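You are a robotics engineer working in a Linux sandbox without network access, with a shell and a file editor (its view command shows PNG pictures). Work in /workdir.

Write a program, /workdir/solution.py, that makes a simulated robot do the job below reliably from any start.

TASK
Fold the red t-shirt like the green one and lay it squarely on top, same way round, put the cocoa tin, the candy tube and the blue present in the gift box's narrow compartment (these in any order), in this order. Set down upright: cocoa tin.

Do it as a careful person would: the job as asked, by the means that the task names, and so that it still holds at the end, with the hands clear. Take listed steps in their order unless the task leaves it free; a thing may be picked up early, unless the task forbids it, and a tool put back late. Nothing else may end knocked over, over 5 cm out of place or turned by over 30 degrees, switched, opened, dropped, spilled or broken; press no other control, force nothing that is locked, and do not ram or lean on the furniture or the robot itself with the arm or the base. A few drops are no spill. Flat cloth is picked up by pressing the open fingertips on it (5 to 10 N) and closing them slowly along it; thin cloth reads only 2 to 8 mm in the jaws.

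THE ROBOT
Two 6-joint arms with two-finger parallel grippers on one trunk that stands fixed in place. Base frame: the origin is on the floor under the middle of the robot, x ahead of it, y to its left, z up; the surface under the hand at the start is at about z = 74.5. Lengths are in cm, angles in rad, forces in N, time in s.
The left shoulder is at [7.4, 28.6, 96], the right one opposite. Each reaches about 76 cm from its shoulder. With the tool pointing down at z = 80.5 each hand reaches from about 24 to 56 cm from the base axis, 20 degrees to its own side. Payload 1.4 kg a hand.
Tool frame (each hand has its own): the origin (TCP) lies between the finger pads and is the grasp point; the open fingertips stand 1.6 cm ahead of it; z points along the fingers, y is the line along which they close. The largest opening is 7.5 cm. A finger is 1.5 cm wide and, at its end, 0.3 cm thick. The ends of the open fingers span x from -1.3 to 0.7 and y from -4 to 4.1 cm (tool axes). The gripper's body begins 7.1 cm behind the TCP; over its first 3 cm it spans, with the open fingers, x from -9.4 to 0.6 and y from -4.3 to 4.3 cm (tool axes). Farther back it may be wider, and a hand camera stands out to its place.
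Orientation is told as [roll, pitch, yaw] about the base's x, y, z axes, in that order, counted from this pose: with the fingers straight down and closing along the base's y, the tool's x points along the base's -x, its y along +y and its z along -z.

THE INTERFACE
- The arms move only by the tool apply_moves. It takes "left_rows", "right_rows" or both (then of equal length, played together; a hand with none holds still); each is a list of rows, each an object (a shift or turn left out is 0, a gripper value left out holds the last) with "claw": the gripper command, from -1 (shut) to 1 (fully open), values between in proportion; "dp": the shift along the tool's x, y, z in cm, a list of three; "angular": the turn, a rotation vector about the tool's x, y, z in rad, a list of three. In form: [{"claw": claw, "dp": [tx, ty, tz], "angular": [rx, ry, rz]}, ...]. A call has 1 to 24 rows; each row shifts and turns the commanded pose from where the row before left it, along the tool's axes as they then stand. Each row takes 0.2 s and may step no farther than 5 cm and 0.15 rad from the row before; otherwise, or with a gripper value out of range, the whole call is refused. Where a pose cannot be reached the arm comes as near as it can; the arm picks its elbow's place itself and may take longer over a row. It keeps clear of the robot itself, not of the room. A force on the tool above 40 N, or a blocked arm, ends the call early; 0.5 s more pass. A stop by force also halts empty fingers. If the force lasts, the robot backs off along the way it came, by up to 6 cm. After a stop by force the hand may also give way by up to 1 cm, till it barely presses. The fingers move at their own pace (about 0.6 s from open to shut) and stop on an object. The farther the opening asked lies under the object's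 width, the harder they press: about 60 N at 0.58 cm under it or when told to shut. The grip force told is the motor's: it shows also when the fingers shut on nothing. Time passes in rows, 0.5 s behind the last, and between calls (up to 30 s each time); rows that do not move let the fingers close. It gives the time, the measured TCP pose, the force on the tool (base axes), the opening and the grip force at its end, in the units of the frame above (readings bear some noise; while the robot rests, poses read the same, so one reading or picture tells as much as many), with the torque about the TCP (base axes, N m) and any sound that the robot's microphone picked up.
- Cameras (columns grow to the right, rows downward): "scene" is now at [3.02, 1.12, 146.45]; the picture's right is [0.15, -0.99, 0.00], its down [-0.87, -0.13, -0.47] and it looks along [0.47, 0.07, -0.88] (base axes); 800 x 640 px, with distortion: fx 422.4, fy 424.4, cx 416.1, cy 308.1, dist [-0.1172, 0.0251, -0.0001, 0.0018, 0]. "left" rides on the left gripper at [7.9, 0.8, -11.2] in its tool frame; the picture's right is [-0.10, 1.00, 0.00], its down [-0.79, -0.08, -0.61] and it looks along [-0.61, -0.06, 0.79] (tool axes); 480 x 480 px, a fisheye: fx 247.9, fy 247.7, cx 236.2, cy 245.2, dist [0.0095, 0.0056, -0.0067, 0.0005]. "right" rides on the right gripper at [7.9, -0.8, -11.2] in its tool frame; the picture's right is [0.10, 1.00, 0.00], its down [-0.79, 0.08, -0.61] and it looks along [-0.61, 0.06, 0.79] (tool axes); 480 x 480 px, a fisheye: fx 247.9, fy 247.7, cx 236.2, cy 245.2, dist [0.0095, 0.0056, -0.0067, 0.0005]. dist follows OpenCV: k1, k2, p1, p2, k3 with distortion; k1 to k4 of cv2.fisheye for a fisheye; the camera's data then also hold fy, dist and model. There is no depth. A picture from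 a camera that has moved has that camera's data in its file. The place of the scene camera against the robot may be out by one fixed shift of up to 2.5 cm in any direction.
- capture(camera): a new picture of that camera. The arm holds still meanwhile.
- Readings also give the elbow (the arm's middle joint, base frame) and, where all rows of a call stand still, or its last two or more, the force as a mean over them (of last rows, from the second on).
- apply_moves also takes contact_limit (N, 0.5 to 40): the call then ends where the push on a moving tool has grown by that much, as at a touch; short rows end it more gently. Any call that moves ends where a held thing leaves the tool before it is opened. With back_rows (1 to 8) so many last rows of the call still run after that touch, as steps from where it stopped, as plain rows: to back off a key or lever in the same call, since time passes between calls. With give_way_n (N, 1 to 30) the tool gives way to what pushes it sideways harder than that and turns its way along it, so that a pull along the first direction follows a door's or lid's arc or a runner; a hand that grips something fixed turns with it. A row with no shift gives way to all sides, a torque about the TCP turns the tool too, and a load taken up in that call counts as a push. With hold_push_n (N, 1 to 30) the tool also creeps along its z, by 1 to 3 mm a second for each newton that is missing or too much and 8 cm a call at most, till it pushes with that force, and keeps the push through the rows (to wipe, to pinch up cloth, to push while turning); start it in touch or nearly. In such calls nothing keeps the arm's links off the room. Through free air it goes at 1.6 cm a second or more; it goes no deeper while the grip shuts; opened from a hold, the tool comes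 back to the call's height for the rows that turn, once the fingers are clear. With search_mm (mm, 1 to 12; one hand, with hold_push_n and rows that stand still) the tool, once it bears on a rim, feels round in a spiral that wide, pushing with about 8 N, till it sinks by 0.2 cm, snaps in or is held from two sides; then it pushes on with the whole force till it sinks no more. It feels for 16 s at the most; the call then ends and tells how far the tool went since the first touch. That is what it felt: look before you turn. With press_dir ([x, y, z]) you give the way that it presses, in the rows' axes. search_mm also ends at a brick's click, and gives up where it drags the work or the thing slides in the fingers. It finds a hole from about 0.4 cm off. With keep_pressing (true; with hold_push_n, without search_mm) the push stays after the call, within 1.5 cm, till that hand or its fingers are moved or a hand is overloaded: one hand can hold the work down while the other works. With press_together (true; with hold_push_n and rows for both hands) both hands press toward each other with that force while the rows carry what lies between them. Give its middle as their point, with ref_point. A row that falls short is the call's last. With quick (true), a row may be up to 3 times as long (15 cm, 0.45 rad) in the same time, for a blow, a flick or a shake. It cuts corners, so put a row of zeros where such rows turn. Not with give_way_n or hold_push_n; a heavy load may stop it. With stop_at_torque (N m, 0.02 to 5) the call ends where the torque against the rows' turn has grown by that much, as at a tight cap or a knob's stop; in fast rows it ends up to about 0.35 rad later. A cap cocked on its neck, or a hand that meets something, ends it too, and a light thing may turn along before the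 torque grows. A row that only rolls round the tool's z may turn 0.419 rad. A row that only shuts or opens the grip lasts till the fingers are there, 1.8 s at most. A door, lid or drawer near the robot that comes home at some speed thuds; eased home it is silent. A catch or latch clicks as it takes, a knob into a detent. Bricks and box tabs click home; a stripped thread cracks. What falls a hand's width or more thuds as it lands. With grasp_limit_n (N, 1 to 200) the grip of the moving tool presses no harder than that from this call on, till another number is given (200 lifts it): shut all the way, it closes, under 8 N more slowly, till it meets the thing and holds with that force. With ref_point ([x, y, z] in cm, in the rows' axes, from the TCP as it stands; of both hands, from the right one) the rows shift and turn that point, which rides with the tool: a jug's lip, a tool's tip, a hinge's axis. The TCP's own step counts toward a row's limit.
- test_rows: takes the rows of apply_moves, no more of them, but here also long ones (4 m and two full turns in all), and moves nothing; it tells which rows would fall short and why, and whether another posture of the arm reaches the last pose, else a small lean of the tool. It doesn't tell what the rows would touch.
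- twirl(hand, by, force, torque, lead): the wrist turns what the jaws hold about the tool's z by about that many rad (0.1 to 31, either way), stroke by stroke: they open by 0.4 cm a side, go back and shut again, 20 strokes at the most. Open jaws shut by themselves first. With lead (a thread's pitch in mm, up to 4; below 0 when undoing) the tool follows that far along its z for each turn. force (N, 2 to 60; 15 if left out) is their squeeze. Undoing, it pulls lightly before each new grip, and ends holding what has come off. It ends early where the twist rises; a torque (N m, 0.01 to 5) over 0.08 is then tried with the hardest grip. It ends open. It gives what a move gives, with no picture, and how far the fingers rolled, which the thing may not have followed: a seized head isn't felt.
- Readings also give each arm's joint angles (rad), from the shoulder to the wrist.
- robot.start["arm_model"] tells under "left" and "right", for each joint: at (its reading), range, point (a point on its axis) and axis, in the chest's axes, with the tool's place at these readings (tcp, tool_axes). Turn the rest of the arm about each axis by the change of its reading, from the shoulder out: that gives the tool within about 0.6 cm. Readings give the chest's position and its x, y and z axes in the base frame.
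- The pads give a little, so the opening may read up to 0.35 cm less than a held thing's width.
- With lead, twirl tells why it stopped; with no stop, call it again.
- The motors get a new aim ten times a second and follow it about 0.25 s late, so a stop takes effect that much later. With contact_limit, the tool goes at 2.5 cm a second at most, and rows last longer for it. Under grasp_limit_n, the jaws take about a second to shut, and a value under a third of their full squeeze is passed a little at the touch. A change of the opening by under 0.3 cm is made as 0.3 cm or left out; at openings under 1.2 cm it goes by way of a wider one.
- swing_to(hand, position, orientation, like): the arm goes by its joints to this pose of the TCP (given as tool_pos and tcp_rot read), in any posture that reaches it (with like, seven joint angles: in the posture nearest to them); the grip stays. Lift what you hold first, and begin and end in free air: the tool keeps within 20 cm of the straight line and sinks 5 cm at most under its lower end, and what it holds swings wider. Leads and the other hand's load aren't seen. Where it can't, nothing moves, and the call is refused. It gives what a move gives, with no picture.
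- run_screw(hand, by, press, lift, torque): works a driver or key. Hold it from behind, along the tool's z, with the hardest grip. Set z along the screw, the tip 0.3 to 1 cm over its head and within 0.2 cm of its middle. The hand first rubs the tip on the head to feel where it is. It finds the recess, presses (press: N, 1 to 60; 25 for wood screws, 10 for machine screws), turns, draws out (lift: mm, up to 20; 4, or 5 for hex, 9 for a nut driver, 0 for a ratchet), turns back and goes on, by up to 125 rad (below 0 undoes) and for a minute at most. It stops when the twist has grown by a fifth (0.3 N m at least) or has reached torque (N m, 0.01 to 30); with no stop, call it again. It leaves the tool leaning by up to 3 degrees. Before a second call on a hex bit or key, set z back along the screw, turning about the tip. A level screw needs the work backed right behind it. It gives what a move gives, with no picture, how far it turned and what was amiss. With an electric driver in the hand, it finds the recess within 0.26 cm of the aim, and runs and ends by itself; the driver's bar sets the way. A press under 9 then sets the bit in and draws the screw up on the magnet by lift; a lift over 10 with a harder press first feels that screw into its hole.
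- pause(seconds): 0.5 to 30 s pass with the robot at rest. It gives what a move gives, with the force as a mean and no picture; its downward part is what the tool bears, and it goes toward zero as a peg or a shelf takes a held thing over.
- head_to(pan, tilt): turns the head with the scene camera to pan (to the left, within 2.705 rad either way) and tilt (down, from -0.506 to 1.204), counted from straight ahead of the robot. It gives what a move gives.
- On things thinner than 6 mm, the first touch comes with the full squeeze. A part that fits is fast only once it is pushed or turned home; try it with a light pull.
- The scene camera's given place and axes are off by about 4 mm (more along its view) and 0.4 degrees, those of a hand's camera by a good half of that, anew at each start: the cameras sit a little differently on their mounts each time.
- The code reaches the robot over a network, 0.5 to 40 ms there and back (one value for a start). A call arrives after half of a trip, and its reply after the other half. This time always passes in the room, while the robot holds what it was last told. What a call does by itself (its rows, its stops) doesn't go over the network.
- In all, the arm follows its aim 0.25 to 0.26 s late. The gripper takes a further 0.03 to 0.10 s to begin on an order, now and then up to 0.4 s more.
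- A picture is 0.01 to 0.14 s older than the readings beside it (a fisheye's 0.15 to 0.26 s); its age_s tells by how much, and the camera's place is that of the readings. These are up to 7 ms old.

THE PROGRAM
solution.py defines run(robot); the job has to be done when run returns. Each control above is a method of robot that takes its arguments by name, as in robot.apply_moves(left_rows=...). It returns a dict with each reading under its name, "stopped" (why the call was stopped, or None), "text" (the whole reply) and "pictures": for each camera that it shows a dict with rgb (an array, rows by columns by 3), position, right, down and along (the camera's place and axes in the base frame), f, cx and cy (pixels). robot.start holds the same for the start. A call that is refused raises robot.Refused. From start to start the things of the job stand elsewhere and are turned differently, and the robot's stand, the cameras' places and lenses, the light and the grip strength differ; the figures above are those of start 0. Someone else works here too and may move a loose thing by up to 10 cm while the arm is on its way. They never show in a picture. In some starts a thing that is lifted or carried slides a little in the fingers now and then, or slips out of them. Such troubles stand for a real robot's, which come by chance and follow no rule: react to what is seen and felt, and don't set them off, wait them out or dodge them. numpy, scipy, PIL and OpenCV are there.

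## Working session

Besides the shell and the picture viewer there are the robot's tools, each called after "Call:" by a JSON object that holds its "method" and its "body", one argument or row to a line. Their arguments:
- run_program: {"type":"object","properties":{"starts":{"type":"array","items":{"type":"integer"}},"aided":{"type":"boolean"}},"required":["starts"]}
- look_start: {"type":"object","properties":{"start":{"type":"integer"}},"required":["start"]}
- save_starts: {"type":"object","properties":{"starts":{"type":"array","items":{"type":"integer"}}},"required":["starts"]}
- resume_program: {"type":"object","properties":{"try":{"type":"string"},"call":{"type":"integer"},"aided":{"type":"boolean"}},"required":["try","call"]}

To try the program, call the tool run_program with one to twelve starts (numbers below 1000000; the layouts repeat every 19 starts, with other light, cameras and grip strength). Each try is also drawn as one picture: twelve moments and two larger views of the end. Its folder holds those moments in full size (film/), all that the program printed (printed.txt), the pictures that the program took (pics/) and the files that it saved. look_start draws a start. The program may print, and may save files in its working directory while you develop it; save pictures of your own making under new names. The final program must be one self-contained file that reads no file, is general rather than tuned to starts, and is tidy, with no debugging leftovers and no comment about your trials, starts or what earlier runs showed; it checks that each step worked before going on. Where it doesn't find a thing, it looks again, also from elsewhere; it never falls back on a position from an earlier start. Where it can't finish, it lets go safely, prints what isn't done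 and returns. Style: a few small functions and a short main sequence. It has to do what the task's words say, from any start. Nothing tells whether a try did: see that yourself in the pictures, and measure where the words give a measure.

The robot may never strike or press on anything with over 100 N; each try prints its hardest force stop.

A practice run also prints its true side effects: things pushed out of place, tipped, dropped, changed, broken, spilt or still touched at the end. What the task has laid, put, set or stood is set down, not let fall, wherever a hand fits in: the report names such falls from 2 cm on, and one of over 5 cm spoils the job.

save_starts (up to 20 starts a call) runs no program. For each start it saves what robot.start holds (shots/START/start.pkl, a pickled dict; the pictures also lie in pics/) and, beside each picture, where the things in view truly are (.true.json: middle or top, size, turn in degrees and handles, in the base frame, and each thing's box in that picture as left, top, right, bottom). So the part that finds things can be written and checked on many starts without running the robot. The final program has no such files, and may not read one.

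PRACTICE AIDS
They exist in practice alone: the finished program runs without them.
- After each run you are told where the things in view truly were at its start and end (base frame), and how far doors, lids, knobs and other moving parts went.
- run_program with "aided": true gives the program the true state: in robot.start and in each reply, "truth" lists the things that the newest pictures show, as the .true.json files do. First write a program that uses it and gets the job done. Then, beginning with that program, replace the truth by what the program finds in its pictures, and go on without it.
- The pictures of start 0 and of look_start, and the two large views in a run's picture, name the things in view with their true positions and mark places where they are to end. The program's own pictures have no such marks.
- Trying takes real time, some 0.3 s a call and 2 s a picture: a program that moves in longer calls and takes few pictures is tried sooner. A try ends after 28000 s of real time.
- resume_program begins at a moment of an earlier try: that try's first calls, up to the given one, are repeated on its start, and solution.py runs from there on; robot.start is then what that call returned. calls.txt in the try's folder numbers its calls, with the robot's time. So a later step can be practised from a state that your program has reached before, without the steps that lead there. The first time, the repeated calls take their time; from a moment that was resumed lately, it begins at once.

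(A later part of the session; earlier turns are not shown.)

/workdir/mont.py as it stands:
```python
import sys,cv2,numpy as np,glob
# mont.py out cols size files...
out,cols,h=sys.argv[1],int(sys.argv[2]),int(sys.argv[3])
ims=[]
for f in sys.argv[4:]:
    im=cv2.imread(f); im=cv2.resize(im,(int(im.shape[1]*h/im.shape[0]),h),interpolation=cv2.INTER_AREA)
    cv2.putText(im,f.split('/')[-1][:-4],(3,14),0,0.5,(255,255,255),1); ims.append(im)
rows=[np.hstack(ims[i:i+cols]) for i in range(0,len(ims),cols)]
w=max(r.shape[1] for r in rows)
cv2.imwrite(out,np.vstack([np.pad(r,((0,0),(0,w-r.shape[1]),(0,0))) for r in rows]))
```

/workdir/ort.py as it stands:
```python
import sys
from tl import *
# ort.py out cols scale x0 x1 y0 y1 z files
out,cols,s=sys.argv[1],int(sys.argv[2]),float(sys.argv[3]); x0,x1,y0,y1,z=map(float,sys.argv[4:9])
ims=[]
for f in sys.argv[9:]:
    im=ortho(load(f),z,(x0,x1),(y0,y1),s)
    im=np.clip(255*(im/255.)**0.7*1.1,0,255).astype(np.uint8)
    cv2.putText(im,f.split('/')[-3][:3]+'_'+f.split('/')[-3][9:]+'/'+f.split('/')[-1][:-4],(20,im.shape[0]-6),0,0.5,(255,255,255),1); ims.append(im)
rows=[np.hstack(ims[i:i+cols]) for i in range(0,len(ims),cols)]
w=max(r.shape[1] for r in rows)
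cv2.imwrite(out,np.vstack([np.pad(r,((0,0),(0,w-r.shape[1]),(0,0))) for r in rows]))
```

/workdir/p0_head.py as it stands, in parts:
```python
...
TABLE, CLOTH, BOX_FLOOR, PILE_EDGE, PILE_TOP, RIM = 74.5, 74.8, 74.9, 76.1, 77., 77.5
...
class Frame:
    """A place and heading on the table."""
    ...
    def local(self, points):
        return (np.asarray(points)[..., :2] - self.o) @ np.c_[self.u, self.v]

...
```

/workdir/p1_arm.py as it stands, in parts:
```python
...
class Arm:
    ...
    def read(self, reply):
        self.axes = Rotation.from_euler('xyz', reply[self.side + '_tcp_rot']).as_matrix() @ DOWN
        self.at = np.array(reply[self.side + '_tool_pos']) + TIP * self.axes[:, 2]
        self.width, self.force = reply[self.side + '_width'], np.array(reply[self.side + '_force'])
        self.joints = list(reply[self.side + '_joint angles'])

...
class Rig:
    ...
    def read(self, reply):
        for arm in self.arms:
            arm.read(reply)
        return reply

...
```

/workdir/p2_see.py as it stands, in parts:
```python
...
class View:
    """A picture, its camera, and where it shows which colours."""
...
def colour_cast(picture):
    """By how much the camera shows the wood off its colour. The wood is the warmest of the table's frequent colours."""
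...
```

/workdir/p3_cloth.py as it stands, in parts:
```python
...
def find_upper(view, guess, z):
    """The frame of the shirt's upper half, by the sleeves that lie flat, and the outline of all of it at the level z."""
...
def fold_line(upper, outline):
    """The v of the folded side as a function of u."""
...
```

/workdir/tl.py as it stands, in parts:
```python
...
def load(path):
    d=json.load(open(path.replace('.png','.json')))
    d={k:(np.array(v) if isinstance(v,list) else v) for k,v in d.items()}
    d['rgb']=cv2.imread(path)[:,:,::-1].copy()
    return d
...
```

```bash
cd /workdir && python ort.py v/a.png 5 10 26 62 0 38 75.5 runs/055_start118/pics/041_scene.png runs/055_start121/pics/050_scene.png runs/051_start42/pics/042_scene.png runs/052_start42/pics/040_scene.png runs/053_start42/pics/042_scene.png runs/055_start118/pics/068_scene.png runs/055_start121/pics/078_scene.png runs/051_start42/pics/070_scene.png runs/052_start42/pics/068_scene.png runs/053_start42/pics/070_scene.png
```

```text
(no output)
```

View /workdir/v/a.png

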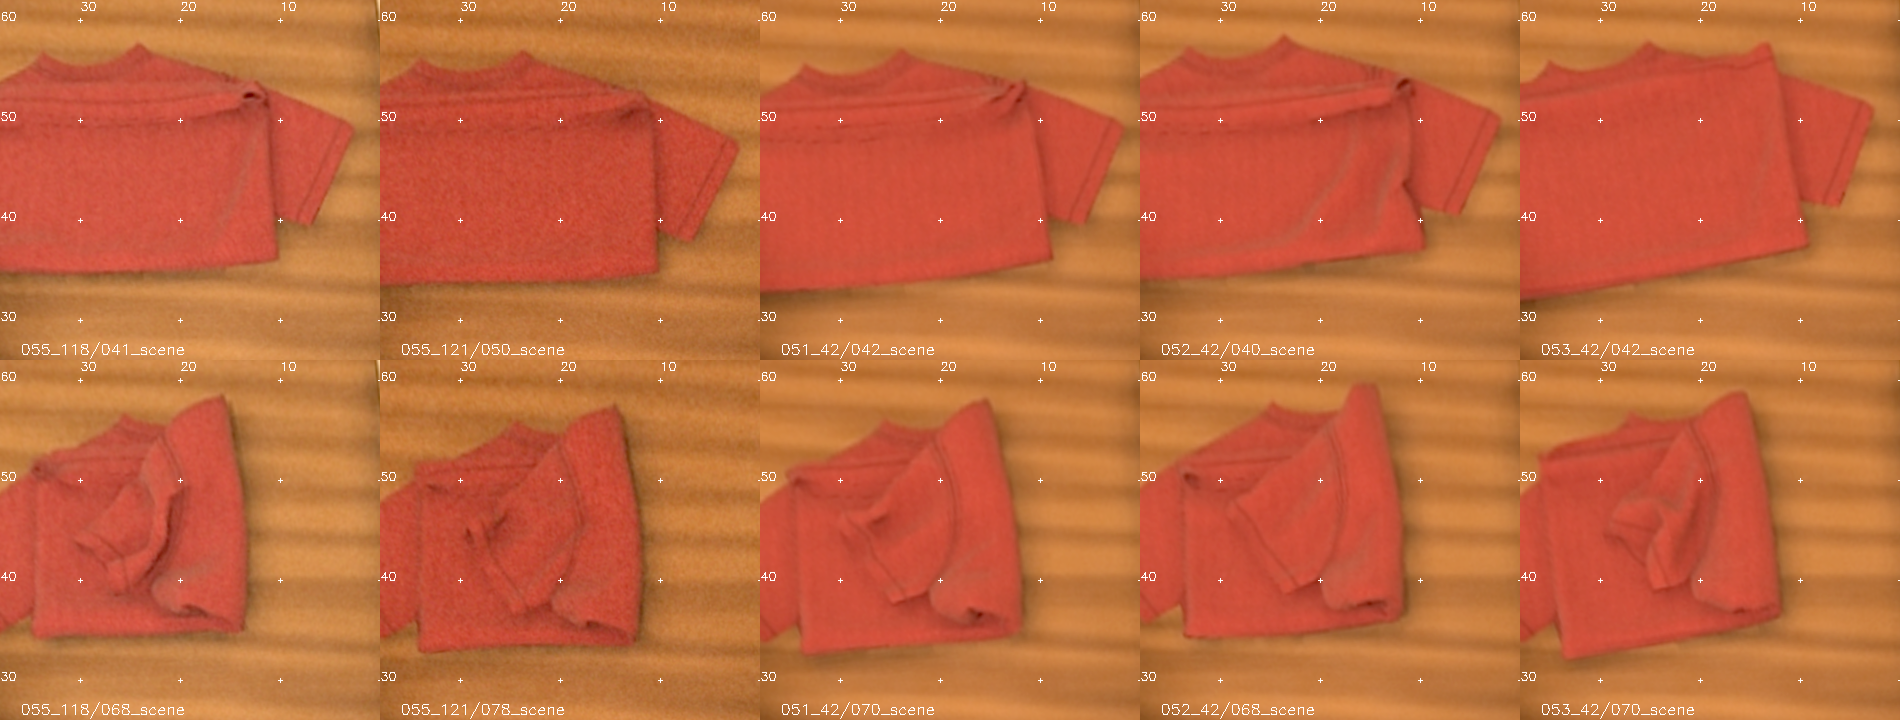

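```bash
cd /workdir && cat > t62.py <<'E'
import sys,glob,re
from tl import *
say=lambda *a:None
for f in ('p0_head.py','p1_arm.py','p2_see.py','p3_cloth.py'): exec(open(f).read())
def line(d,name,z=-1.3):
    cast=colour_cast(load(d+'/pics/000_scene.png')); v=View(load(f'{d}/pics/{name}_scene.png'),cast,np.array([0,0,z]))
    best=None
    for y in (12,16,20,24):
        try:
            up,o=find_upper(v,Frame((12,y),.1),TABLE+1.5); best=up,o; break
        except Trouble: pass
    up,o=best; u,w=up.local(o).T
    print(d,name,up.o.round(1),np.degrees(up.yaw).round(),[round(float(np.median(w[(abs(u-a)<1)&(w<0)])),1) for a in range(23,44,3)],fold_line(up,o)([23.5,37]).round(1))
for d,n in (('runs/055_start118','068'),('runs/055_start118','109'),('runs/053_start68','080'),('runs/053_start68','138'),('runs/055_start112','069'),('runs/055_start121','078'),('runs/052_start42','068')): line(d,n)
E
python t62.py; python mont.py v/b.png 4 470 runs/055_start118/film/05_108s.png runs/055_start118/film/06_133s.png runs/055_start118/film/07_170s.png runs/055_start118/pics/159_right.png
```

```text
Traceback (most recent call last):
  File "/workdir/t62.py", line 14, in <module>
    for d,n in (('runs/055_start118','068'),('runs/055_start118','109'),('runs/053_start68','080'),('runs/053_start68','138'),('runs/055_start112','069'),('runs/055_start121','078'),('runs/052_start42','068')): line(d,n)
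                                                                                                                                                                                                                   ~~~~^^^^^
  File "/workdir/t62.py", line 10, in line
    up,o=find_upper(v,Frame((12,y),.1),TABLE+1.5); best=up,o; break
         ~~~~~~~~~~^^^^^^^^^^^^^^^^^^^^^^^^^^^^^^
  File "<string>", line 117, in find_upper
  File "<string>", line 167, in place
NameError: name 'fr' is not defined. Did you mean: 'f'?
```

View /workdir/v/b.png

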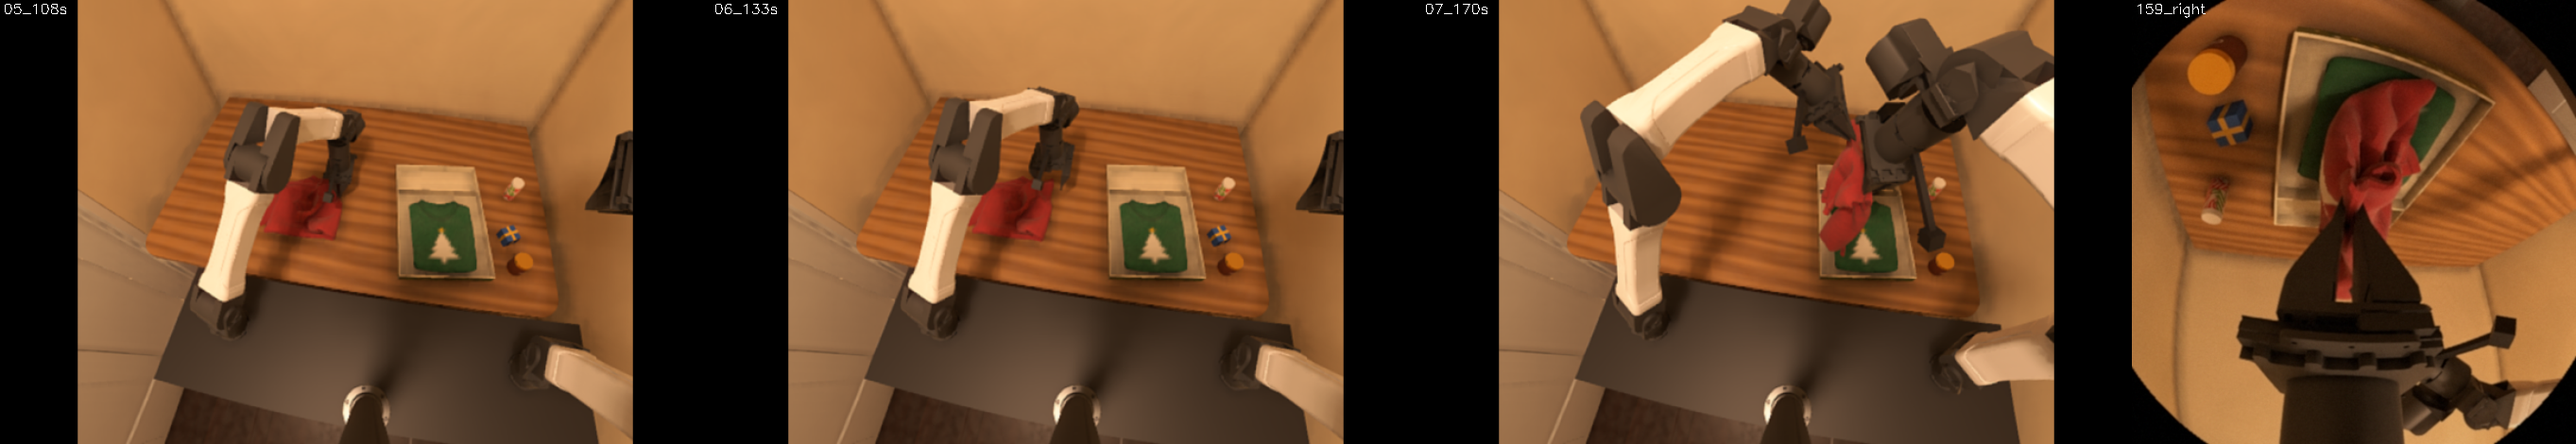

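```bash
cd /workdir && sed -i 's/^say=lambda \*a:None/say=fr=lambda *a:None/' t62.py && python t62.py; python ort.py v/a.png 4 11 26 62 -2 40 75.5 runs/055_start112/pics/042_scene.png runs/055_start112/pics/069_scene.png runs/055_start115/pics/0[67]*_scene.png;  ls runs/055_start112/pics/*right.png runs/055_start115/pics/*.png| xargs -n1 basename | tr '\n' ' '
```

```text
runs/055_start118 068 [12.1 15.2] 7.0 [-1.8, -5.1, -5.5, -5.6, -5.8, -5.4, -5.2] [-5.1 -5.7]
runs/055_start118 109 [10. 18.] 4.0 [-2.8, -5.0, -5.4, -5.6, -4.9, -4.9, -5.0] [-5.2 -5.1]
runs/053_start68 080 [13.9 16.6] 15.0 [-5.5, -5.9, -6.1, -6.0, -5.9, -5.7, -5.6] [-6.  -5.9]
000_right.png 014_right.png 030_right.png 091_right.png 094_right.png 110_right.png 116_right.png 122_right.png 174_right.png 178_right.png 184_right.png 197_right.png 200_right.png 207_right.png 213_right.png 222_right.png 225_right.png 232_right.png 000_left.png 000_right.png 000_scene.png 005_scene.png 007_scene.png 012_left.png 014_right.png 028_left.png 030_right.png 042_scene.png 046_left.png 060_scene.png 069_scene.png 073_left.png 076_left.png 091_right.png 094_right.png 110_right.png 116_right.png 163_scene.png 165_scene.png 168_right.png 172_right.png 180_right.png 187_right.png 193_scene.png 196_right.png 200_right.png 207_right.png 216_scene.png 219_right.png 222_right.png 229_right.png 238_scene.png 
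numpy/_core/fromnumeric.py:3860: RuntimeWarning: Mean of empty slice.
  return _methods._mean(a, axis=axis, dtype=dtype,
numpy/_core/_methods.py:144: RuntimeWarning: invalid value encountered in scalar divide
  ret = ret.dtype.type(ret / rcount)
Traceback (most recent call last):
  File "/workdir/t62.py", line 14, in <module>
    for d,n in (('runs/055_start118','068'),('runs/055_start118','109'),('runs/053_start68','080'),('runs/053_start68','138'),('runs/055_start112','069'),('runs/055_start121','078'),('runs/052_start42','068')): line(d,n)
                                                                                                                                                                                                                   ~~~~^^^^^
  File "/workdir/t62.py", line 13, in line
    print(d,name,up.o.round(1),np.degrees(up.yaw).round(),[round(float(np.median(w[(abs(u-a)<1)&(w<0)])),1) for a in range(23,44,3)],fold_line(up,o)([23.5,37]).round(1))
                                                                                                                                     ~~~~~~~~~^^^^^^
  File "<string>", line 126, in fold_line
Trouble: the side of the shirt is not folded
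```

```bash
cd /workdir && cmp solution.py old/055/solution.py && echo same && wc solution.py
```

```text
same
 1312  9020 66008 solution.py
```

```bash
cd /workdir && sed -n 1,420p solution.py
```

```text
"""Folds the red t-shirt onto the green one and packs three gifts into the box's narrow compartment.

Lengths are in cm and angles in rad. A hand's pose is the point between its fingertips and its
angles (yaw, tilt, roll). A thing's frame has u along it, away from the robot, and v to its left.
"""
import re
from contextlib import suppress

import cv2
import numpy as np
from scipy.optimize import least_squares
from scipy.spatial.transform import Rotation

rad = np.radians
UP = np.array([0., 0., 1.])
TABLE, CLOTH, BOX_FLOOR, PILE_EDGE, PILE_TOP, RIM = 74.5, 74.8, 74.9, 76.1, 77., 77.5


class Trouble(Exception):
    """A step did not work."""


def unit(angle):
    return np.array([np.cos(angle), np.sin(angle)])


def heading(v):
    return np.arctan2(v[1], v[0])


def xyz(xy, z):
    return np.array([xy[0], xy[1], z], float)


def turned(vector):
    return Rotation.from_rotvec(vector).as_matrix()


def between(R, S):
    return Rotation.from_matrix(R.T @ S).as_rotvec()


class Frame:
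    """A place and heading on the table."""

    def __init__(self, origin, yaw):
        self.o, self.yaw = np.array(origin[:2], float), yaw
        self.u, self.v = unit(yaw), unit(yaw + np.pi / 2)

    def __call__(self, u, v, z=None):
        p = self.o + u * self.u + v * self.v
        return p if z is None else xyz(p, z)

    def local(self, points):
        return (np.asarray(points)[..., :2] - self.o) @ np.c_[self.u, self.v]

    def world(self, points):
        return self.o + points @ np.array([self.u, self.v])

    def shifted(self, by):
        return Frame(self.o + by, self.yaw)


# ---------------------------------------------------------------- the arms

BASE = {'left': np.array([6., 30.]), 'right': np.array([6., -30.])}
DOWN = np.diag([-1., 1., -1.])
TIP, HAND_GAP = 1.6, 3.
STIFFNESS = 100 * np.array([80., 80, 80, 10, 10, 10])
PARK = {'left': ((22, 50, 98), rad([50, 0, 0])), 'right': ((29, -31, 111), rad([0, 32, 0]))}
# An arm as balls: link (0 hand, 1 wrist, 2 forearm, 3 upper arm), place in that link, radius.
BALLS = np.array([
    [0, 0, 0, 0, .6], [0, 0, 0, -2.5, .8], [0, 0, 0, -5, .8], [0, -3.6, 0, -3.8, 1.2],
    [0, -1.5, 5.6, -9, .4], [0, -1.5, -5.6, -9, .4], [0, -9, 4.8, -9, .5], [0, -9, -4.8, -9, .5], [0, -9.6, 0, -9.6, .8], [0, -4.6, 0, -12.5, 2.6],
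    [0, 9.7, 0, -12.5, 1.4], [0, 7, 0, -12, 1], [0, 4.5, 0, -12, 1], [0, 1.5, 0, -12, 1], [0, -4.6, 0, -16.2, 3.6],
    [1, -7.1, 0, 0, 3.5], [1, -3.5, 0, 0, 3.5], [1, 2.8, 0, 3, 1.5], [1, -.8, 0, -3.5, 4.3], [1, 0, 0, -6.6, 4.7],
    [2, -.5, 0, -4, 4.3], [2, -1.5, 0, -10, 3.4], [2, -1.2, 0, -13.5, 3.3], [2, -1, 0, -17, 3.2], [2, -1.5, 0, -22.5, 6],
    [3, 1, 0, -7, 4.5], [3, .5, 0, -16, 4.5]])
PLATE_MIDDLE, PLATE_HALF = np.array([-5.1, 0, -9 - TIP]), np.array([4.6, 5.4, 1])
RADII, BODY = BALLS[:, 4], slice(4, None)


def tool(angles):
    """The tool's axes: turned by yaw, the fingers tilted that way and rolled to its left."""
    return Rotation.from_euler('ZXY', [angles[0], angles[2], -angles[1]]).as_matrix() @ DOWN


def angles_of(R):
    yaw, roll, pitch = Rotation.from_matrix(R @ DOWN).as_euler('ZXY')
    return np.array([yaw, -pitch, roll])


def posture(side, p, R):
    """The joints' places and axes in this pose, and how far (rad) the elbow and the others stay from their ends."""
    wrist = p - 4.4 * R[:, 0] - (16.6 + TIP) * R[:, 2]
    out = xyz(unit(heading(wrist[:2] - BASE[side])), 0)
    across = np.array([-out[1], out[0], 0])
    lean = np.arctan2(R[:, 2] @ out, R[2, 2]) % (2 * np.pi)
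    shoulder = xyz(BASE[side], 96) + 2 * out
    fourth = wrist - 7.4 * (np.sin(lean) * out + np.cos(lean) * UP)
    r, z = (fourth - shoulder) @ out, fourth[2] - 96
    c = (r * r + z * z - 26.4 ** 2 - 25.2 ** 2) / (2 * 26.4 * 25.2)
    bend = np.arccos(np.clip(c, -1, 1))
    upper = np.arctan2(r, z) - np.arctan2(25.2 * np.sin(bend), 26.4 + 25.2 * np.cos(bend))
    elbow = shoulder + 26.4 * (np.sin(upper) * out + np.cos(upper) * UP)
    fifth = np.cos(lean) * out - np.sin(lean) * UP
    twist = np.arctan2(fifth @ R[:, 1], fifth @ R[:, 0])
    room = np.array([bend - .25 - 5 * max(c - 1, 0), min(2.81 - bend, 1.536 - abs(lean - upper - bend - .24), 2.059 - abs(twist))])
    return (np.array([shoulder - 2 * out, shoulder, elbow, fourth, wrist, wrist]),
            np.array([UP, across, across, across, fifth, R[:, 2]]), room)


def shape(side, p, R):
    """The middles of the arm's balls in this pose, and the joints' room."""
    places, axes, room = posture(side, p, R)
    origins, frames = [p - TIP * R[:, 2]], [R]
    for k in (4, 3, 2):
        z = places[k] - places[k - 1]
        z /= np.linalg.norm(z)
        origins.append(places[k])
        frames.append(np.c_[np.cross(axes[1], z), axes[1], z])
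    link = BALLS[:, 0].astype(int)
    return np.array(origins)[link] + np.einsum('kij,kj->ki', np.array(frames)[link], BALLS[:, 1:4]), room


def beyond(offsets):
    """The signed distance from the corner in which all of a row's offsets are below zero."""
    return np.linalg.norm(np.maximum(offsets, 0), axis=1) + np.minimum(offsets.max(1), 0)


def pushing(side, p, R, force):
    """The pose to command so that the soft arm, held at p and R, pushes with that force."""
    places, axes, _ = posture(side, p, R)
    levers = np.cross(axes, p - places)
    give = levers @ force / STIFFNESS
    return p + give @ levers, turned(give @ axes) @ R


class Arm:
    """One arm: p, R, angles and gap are what it was told; at, axes, width and force are what it reads."""

    def __init__(self, side, reply):
        self.side = side
        self.read(reply)
        self.stay()
        self.gap, self.unsure = self.width, False

    def stay(self):
        self.p, self.R, self.angles = self.at, self.axes, angles_of(self.axes)

    def read(self, reply):
        self.axes = Rotation.from_euler('xyz', reply[self.side + '_tcp_rot']).as_matrix() @ DOWN
        self.at = np.array(reply[self.side + '_tool_pos']) + TIP * self.axes[:, 2]
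        self.width, self.force = reply[self.side + '_width'], np.array(reply[self.side + '_force'])
        self.joints = list(reply[self.side + '_joint angles'])

    def row(self, p, R, gap):
        shift = self.R.T @ (p - TIP * R[:, 2] - self.p + TIP * self.R[:, 2])
        turn = between(self.R, R)
        self.p, self.R, self.gap = p, R, gap
        return {'dp': shift.tolist(), 'angular': turn.tolist(), 'claw': float(np.clip(gap / 3.75 - 1, -1, 1))}

    def drop(self, gap):
        """How far the lowest corner of the fingertips lies below the point between them."""
        return max(1.3 * self.R[2, 0], -.7 * self.R[2, 0]) + (gap / 2 + .3) * abs(self.R[2, 1])


class Rig:
    """Both arms, moved within their reach and clear of each other, the table and the wall."""

    def __init__(self, robot):
        self.robot = robot
        self.L, self.R = self.arms = Arm('left', robot.start), Arm('right', robot.start)
        self.wall, self.spare, self.jolts = -42., np.array([.3, .12]), 1

    def read(self, reply):
        for arm in self.arms:
            arm.read(reply)
        return reply

    def lacks(self, poses, floor):
        """What (cm) the poses {arm: (point, axes)} lack of a safe distance from every limit."""
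        every = [poses.get(arm, (arm.p, arm.R)) for arm in self.arms]
        shapes = [shape(arm.side, *pose) for arm, pose in zip(self.arms, every)]
        lack = []
        for arm, (balls, room), (other, _), (p, R) in zip(self.arms, shapes, shapes[::-1], every):
            x, y, z = balls.T
            platform = beyond(np.c_[x - 16, z - 86]) - RADII
            foot = beyond(np.c_[np.linalg.norm(balls[:, :2] - BASE[arm.side], axis=1), z - 99]) - RADII
            plate = beyond(np.abs((other - p) @ R - PLATE_MIDDLE) - PLATE_HALF) - RADII
            lack.append(HAND_GAP - plate.min())
            if arm in poses:
                lack += [20 * (self.spare - room).max(), 1.4 - platform.min(), max(8 - foot[:20].min(), 8.5 - (np.hypot(x, y) - RADII).min()),
                         floor + 2 - (z - RADII)[BODY].min(), self.wall - (y - RADII - np.clip(4 - x / 3, 0, 3))[BODY].min()]
        gaps = np.linalg.norm(shapes[0][0][:, None] - shapes[1][0], axis=-1) - RADII - RADII[:, None]
        return np.maximum(np.r_[lack, HAND_GAP - gaps.min(1)], 0)

    def orient(self, wishes, floor=TABLE, weights=(1, 1, 1), lean=0., inertia=0.):
        """The poses nearest to the wishes {arm: (point, angles)} that the arms can take together."""
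        wish = np.concatenate([angles for _, angles in wishes.values()])
        weights = np.tile(weights, len(wishes))

        def poses(change):
            angles = (wish + lean + change).reshape(-1, 3)
            return {arm: (np.array(p, float), a) for (arm, (p, _)), a in zip(wishes.items(), angles)}

        def cost(change):
            lack = self.lacks({arm: (p, tool(angles)) for arm, (p, angles) in poses(change).items()}, floor)
            return np.r_[weights * (lean + change), 2 * lack, inertia * change]

        return poses(least_squares(cost, np.zeros(len(wish)), x_scale=.15, ftol=1e-3, xtol=1e-3).x)

    def rows(self, ways, step, least):
        """The poses of the rows that lead straight through {arm: [(point, axes, gap), ...]}; what is None stays."""
        plan = {arm: [(arm.p, arm.R, arm.gap)] for arm in ways}
        for goals in zip(*ways.values()):
            legs = {}
            for arm, goal in zip(ways, goals):
                p, R, gap = plan[arm][-1]
                q, S, wide = (old if new is None else new for old, new in zip((p, R, gap), goal))
                legs[arm] = p, q - p, R, between(R, S), gap, wide - gap
            sizes = np.array([[np.linalg.norm(leg[1]), np.linalg.norm(leg[3])] for leg in legs.values()])
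            n = int(np.ceil(max(least, (sizes / [step, .13]).max(), (sizes @ [1, TIP]).max() / 4.9)))
            for arm, (p, shift, R, turn, gap, widen) in legs.items():
                plan[arm] += [(p + shift * t, R @ turned(turn * t), gap + widen * t) for t in np.arange(1, n + 1) / n]
        return {arm: poses[1:] for arm, poses in plan.items()}

    def play(self, plan, **options):
        """Plays rows {arm: poses} in one call. Gives how many were played and whether the last fell short."""
        before = {arm: (arm.p, arm.R, arm.gap) for arm in plan}
        call = {arm.side + '_rows': [arm.row(*pose) for pose in poses] for arm, poses in plan.items()}
        try:
            reply = self.read(self.robot.apply_moves(**call, **options))
        except self.robot.Refused as refusal:
            for arm in plan:
                arm.p, arm.R, arm.gap = before[arm]
            raise Trouble(str(refusal))
        if reply['stopped']:
            for arm in plan:
                arm.stay()
                arm.unsure = True
            row = re.search(r'row (\d+).*the force', reply['stopped'])
            if not row or not self.jolts:
                raise Trouble(reply['stopped'])
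            self.jolts -= 1
            return max(int(row[1]) - 2, 0), True
        short = {key.split()[0]: [float(n) for n in re.findall(r'\d+\.?\d*', text)] for key, text in reply.items() if 'out of reach' in key}
        if not short:
            return 24, False
        played = int(min(numbers[0] for numbers in short.values()))
        for arm, poses in plan.items():
            (p, R, _), (q, S, arm.gap) = ([before[arm]] + poses)[played - 1:played + 1]
            cm, turn = short.get(arm.side, (0, 0))[-2:]
            arm.p = q + (p - q) * min(1, cm / (np.linalg.norm(p - q) + 1e-6))
            arm.R = S @ turned(between(S, R) * min(1, turn / (np.linalg.norm(between(S, R)) + 1e-6)))
            arm.angles, arm.unsure = angles_of(arm.R), arm.unsure or arm.side in short
        return played, True

    def move(self, ways, step=3., rows=1, **options):
        """Plays such rows, and goes on past a few that the arm cannot quite reach."""
        plan, lapses = self.rows(ways, step, rows), 0
        while any(plan.values()):
            played, short = self.play({arm: poses[:24] for arm, poses in plan.items()}, **options)
            plan = self.rows({arm: poses[played:] for arm, poses in plan.items()}, step, 1)
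            lapses += short
            if lapses > 6:
                raise Trouble('a pose is out of reach')

    def travel(self, *stops, step=4.4, floor=TABLE, weights=(1, 1, 1), gap=None):
        """Moves through stops {arm: (point, angles)}, leaning the hands on the way as they need."""
        poses = {arm: (arm.p, arm.angles) for arm in stops[0]}
        ways = {arm: [] for arm in poses}
        for stop in stops:
            start, goal, lean = poses, self.orient(stop, floor, weights), 0.
            n = int(np.ceil(max(max(np.linalg.norm(goal[arm][0] - start[arm][0]) / step,
                                    np.linalg.norm(goal[arm][1] - start[arm][1]) / .125, 1) for arm in ways)))
            for t in np.arange(1, n + 1) / n:
                wishes = {arm: tuple(a + (b - a) * t for a, b in zip(start[arm], goal[arm])) for arm in ways}
                poses = self.orient(wishes, floor, weights, lean, 1.5 * (t < 1))
                lean = np.concatenate([poses[arm][1] - wishes[arm][1] for arm in ways])
                for arm, (p, angles) in poses.items():
                    ways[arm].append((p, tool(angles), gap))
        self.move(ways, step=step * 1.01)
        for arm, (_, angles) in poses.items():
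            arm.angles = angles

    def shift(self, shifts, step=1.5, floor=TABLE - 5, gap=None):
        """Shifts the commands by {arm: vector}, leaning the hands no more than they must."""
        self.travel({arm: (arm.p + by, arm.angles) for arm, by in shifts.items()}, step=step, floor=floor, weights=(3, 3, 3), gap=gap)

    def settle(self, goals, tries=2):
        """Shifts the commands until the readings are at the goals {arm: point}."""
        for _ in range(tries):
            off = {arm: .8 * np.clip(goal - arm.at, -2, 2) for arm, goal in goals.items()}
            if max(np.linalg.norm(o) for o in off.values()) < .25:
                break
            self.shift(off, step=.8)

    def steer(self, arm, p, angles, tries=2):
        """Moves the command by what the reading lacks of this whole pose, so that each joint makes up for its own lag."""
        p, angles = self.orient({arm: (p, angles)}, TABLE - 2, (3, 3, 3))[arm]
        for _ in range(tries):
            self.travel({arm: (arm.p + p - arm.at, angles_of(tool(angles) @ arm.axes.T @ arm.R))}, step=1.2, floor=TABLE - 5, weights=(3, 3, 3))
            if np.linalg.norm(p - arm.at) < .4 or arm.p[2] < arm.at[2] - 3:
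                break

    def jaws(self, arms, gap, **options):
        self.move({arm: [(None, None, gap)] for arm in arms}, rows=2, **options)

    def park(self, *arms):
        """Lifts the hands and takes them out of the scene camera's view."""
        arms = [arm for arm in arms or self.arms if np.linalg.norm(arm.p - PARK[arm.side][0]) > 3]
        if arms:
            self.travel({arm: (xyz(arm.p, max(arm.p[2], 88)), arm.angles) for arm in arms}, {arm: PARK[arm.side] for arm in arms})
        for arm in arms:
            if arm.unsure:
                self.reset(arm)

    def reset(self, arm):
        """Gives the arm its pose outright, since rows that fall short leave the commanded pose in doubt."""
        with suppress(self.robot.Refused):
            self.read(self.robot.swing_to(hand=arm.side, position=(arm.p - TIP * arm.R[:, 2]).tolist(), like=arm.joints,
                                          orientation=Rotation.from_matrix(arm.R @ DOWN).as_euler('xyz').tolist()))
            arm.unsure = False

    def let_go(self):
        """Lowers whatever the hands hold, opens them and parks them."""
        holding = [arm for arm in self.arms if arm.gap < 1]
        if holding:
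            self.travel({arm: (xyz(arm.p, min(arm.p[2], 83)), arm.angles) for arm in holding}, step=2, floor=RIM)
            self.jaws(holding, 4.)
        self.park()

# ---------------------------------------------------------------- seeing

def mirrored(half):
    half = np.array(half, float)
    return np.vstack([half, half[::-1] * [1, -1]])


SHIRT = mirrored([(0, 16.65), (26.2, 16.65), (25, 20.5), (34, 26), (41.1, 14.3), (44.1, 6.8), (45.1, 5.4), (43.6, 2.4)])
PILE = mirrored([(-11.3, 3), (-10.5, 8.15), (1.2, 8.75), (8.8, 8.95), (9.9, 6), (10.8, 4.9), (9.6, 2.2)])
BOX = mirrored([(-18, 12.5), (18, 12.5)])
HEAD_POSES = (.15, 1.05), (-.2, 1.), (.45, 1.1)
WOOD = .62, .87  # the table's colour as the logarithms of red / green and of green / blue


def disc(size):
    return cv2.getStructuringElement(cv2.MORPH_ELLIPSE, (size, size))


def closed(mask, size):
    return cv2.morphologyEx(mask.astype(np.uint8), cv2.MORPH_CLOSE, disc(size)) > 0


def opened(mask, size=3):
    return cv2.morphologyEx(mask.astype(np.uint8), cv2.MORPH_OPEN, np.ones((size, size))) > 0


def grown(mask, size):
    return cv2.dilate(mask.astype(np.uint8), np.ones((size, size))) > 0


def largest(mask):
    n, labels, stats, _ = cv2.connectedComponentsWithStats(opened(mask).astype(np.uint8))
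    return labels == 1 + stats[1:, 4].argmax() if n > 1 else labels > 0


def core(mask):
    """The inner part of a mask's convex hull."""
    hull = np.zeros(mask.shape, np.uint8)
    if mask.any():
        cv2.fillConvexPoly(hull, cv2.convexHull(cv2.findNonZero(mask.astype(np.uint8))), 1)
    return cv2.erode(hull, disc(41)) > 0


def hit(eye, rays, z):
    """Where the rays meet the level z."""
    return eye[:2] + rays[:, :2] * ((z - eye[2]) / np.minimum(rays[:, 2], -1e-3))[:, None]


def outside(points, polygon):
    """The signed distance of points from a polygon."""
    edges = np.roll(polygon, -1, 0) - polygon
    d = points[:, None] - polygon
    off = d - np.clip((d * edges).sum(-1) / ((edges * edges).sum(-1) + 1e-9), 0, 1)[..., None] * edges
    crossing = ((d[..., 1] < 0) != (d[..., 1] < edges[:, 1])) & (d[..., 0] < d[..., 1] * edges[:, 0] / (edges[:, 1] + 1e-9))
    return np.linalg.norm(off, axis=-1).min(1) * np.where(crossing.sum(1) % 2, -1, 1)


def thinned(rows, count=150):
    return rows[::max(1, len(rows) // count)]


def robust_fit(misses, first, spreads, scales=(2, .8, .3)):
    """The values near 'first' (by their spreads) that make most misses small, and the share that is."""
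    x = first = np.array(first, float)
    for scale in scales:
        def cost(x):
            m = misses(x)
            return np.r_[np.sign(m) * np.sqrt(np.log1p((m / scale) ** 2) * 60 / len(m)), (x - first) / spreads]
        x = least_squares(cost, x, x_scale=spreads, ftol=1e-4).x
    return x, np.mean(np.abs(misses(x)) < .6)


class View:
    """A picture, its camera, and where it shows which colours."""

    def __init__(self, picture, cast=(0., 0.), shift=0.):
        self.eye = np.array(picture['position'], float) + shift
        self.axes = np.array([picture['right'], picture['down'], picture['along']], float).T
        self.K = np.array([[picture['f'], 0, picture['cx']], [0, picture['fy'], picture['cy']], [0, 0, 1.]])
        self.dist = np.array(picture['dist'], float)
        self.lens = cv2.fisheye if picture['model'] == 'fisheye' else cv2
        self.colour = np.log(cv2.GaussianBlur(np.array(picture['rgb'], np.float32), (0, 0), .7) + 6)
        r, g, b = self.colour.transpose(2, 0, 1)
        rg, gb, light = r - g - cast[0], g - b - cast[1], np.exp(r - cast[0])
        table = (np.hypot(rg - WOOD[0], gb - WOOD[1]) < .17) & (light > 70)
        if table.sum() > 3000:
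            rg, gb = rg + WOOD[0] - np.median(rg[table]), gb + WOOD[1] - np.median(gb[table])
```

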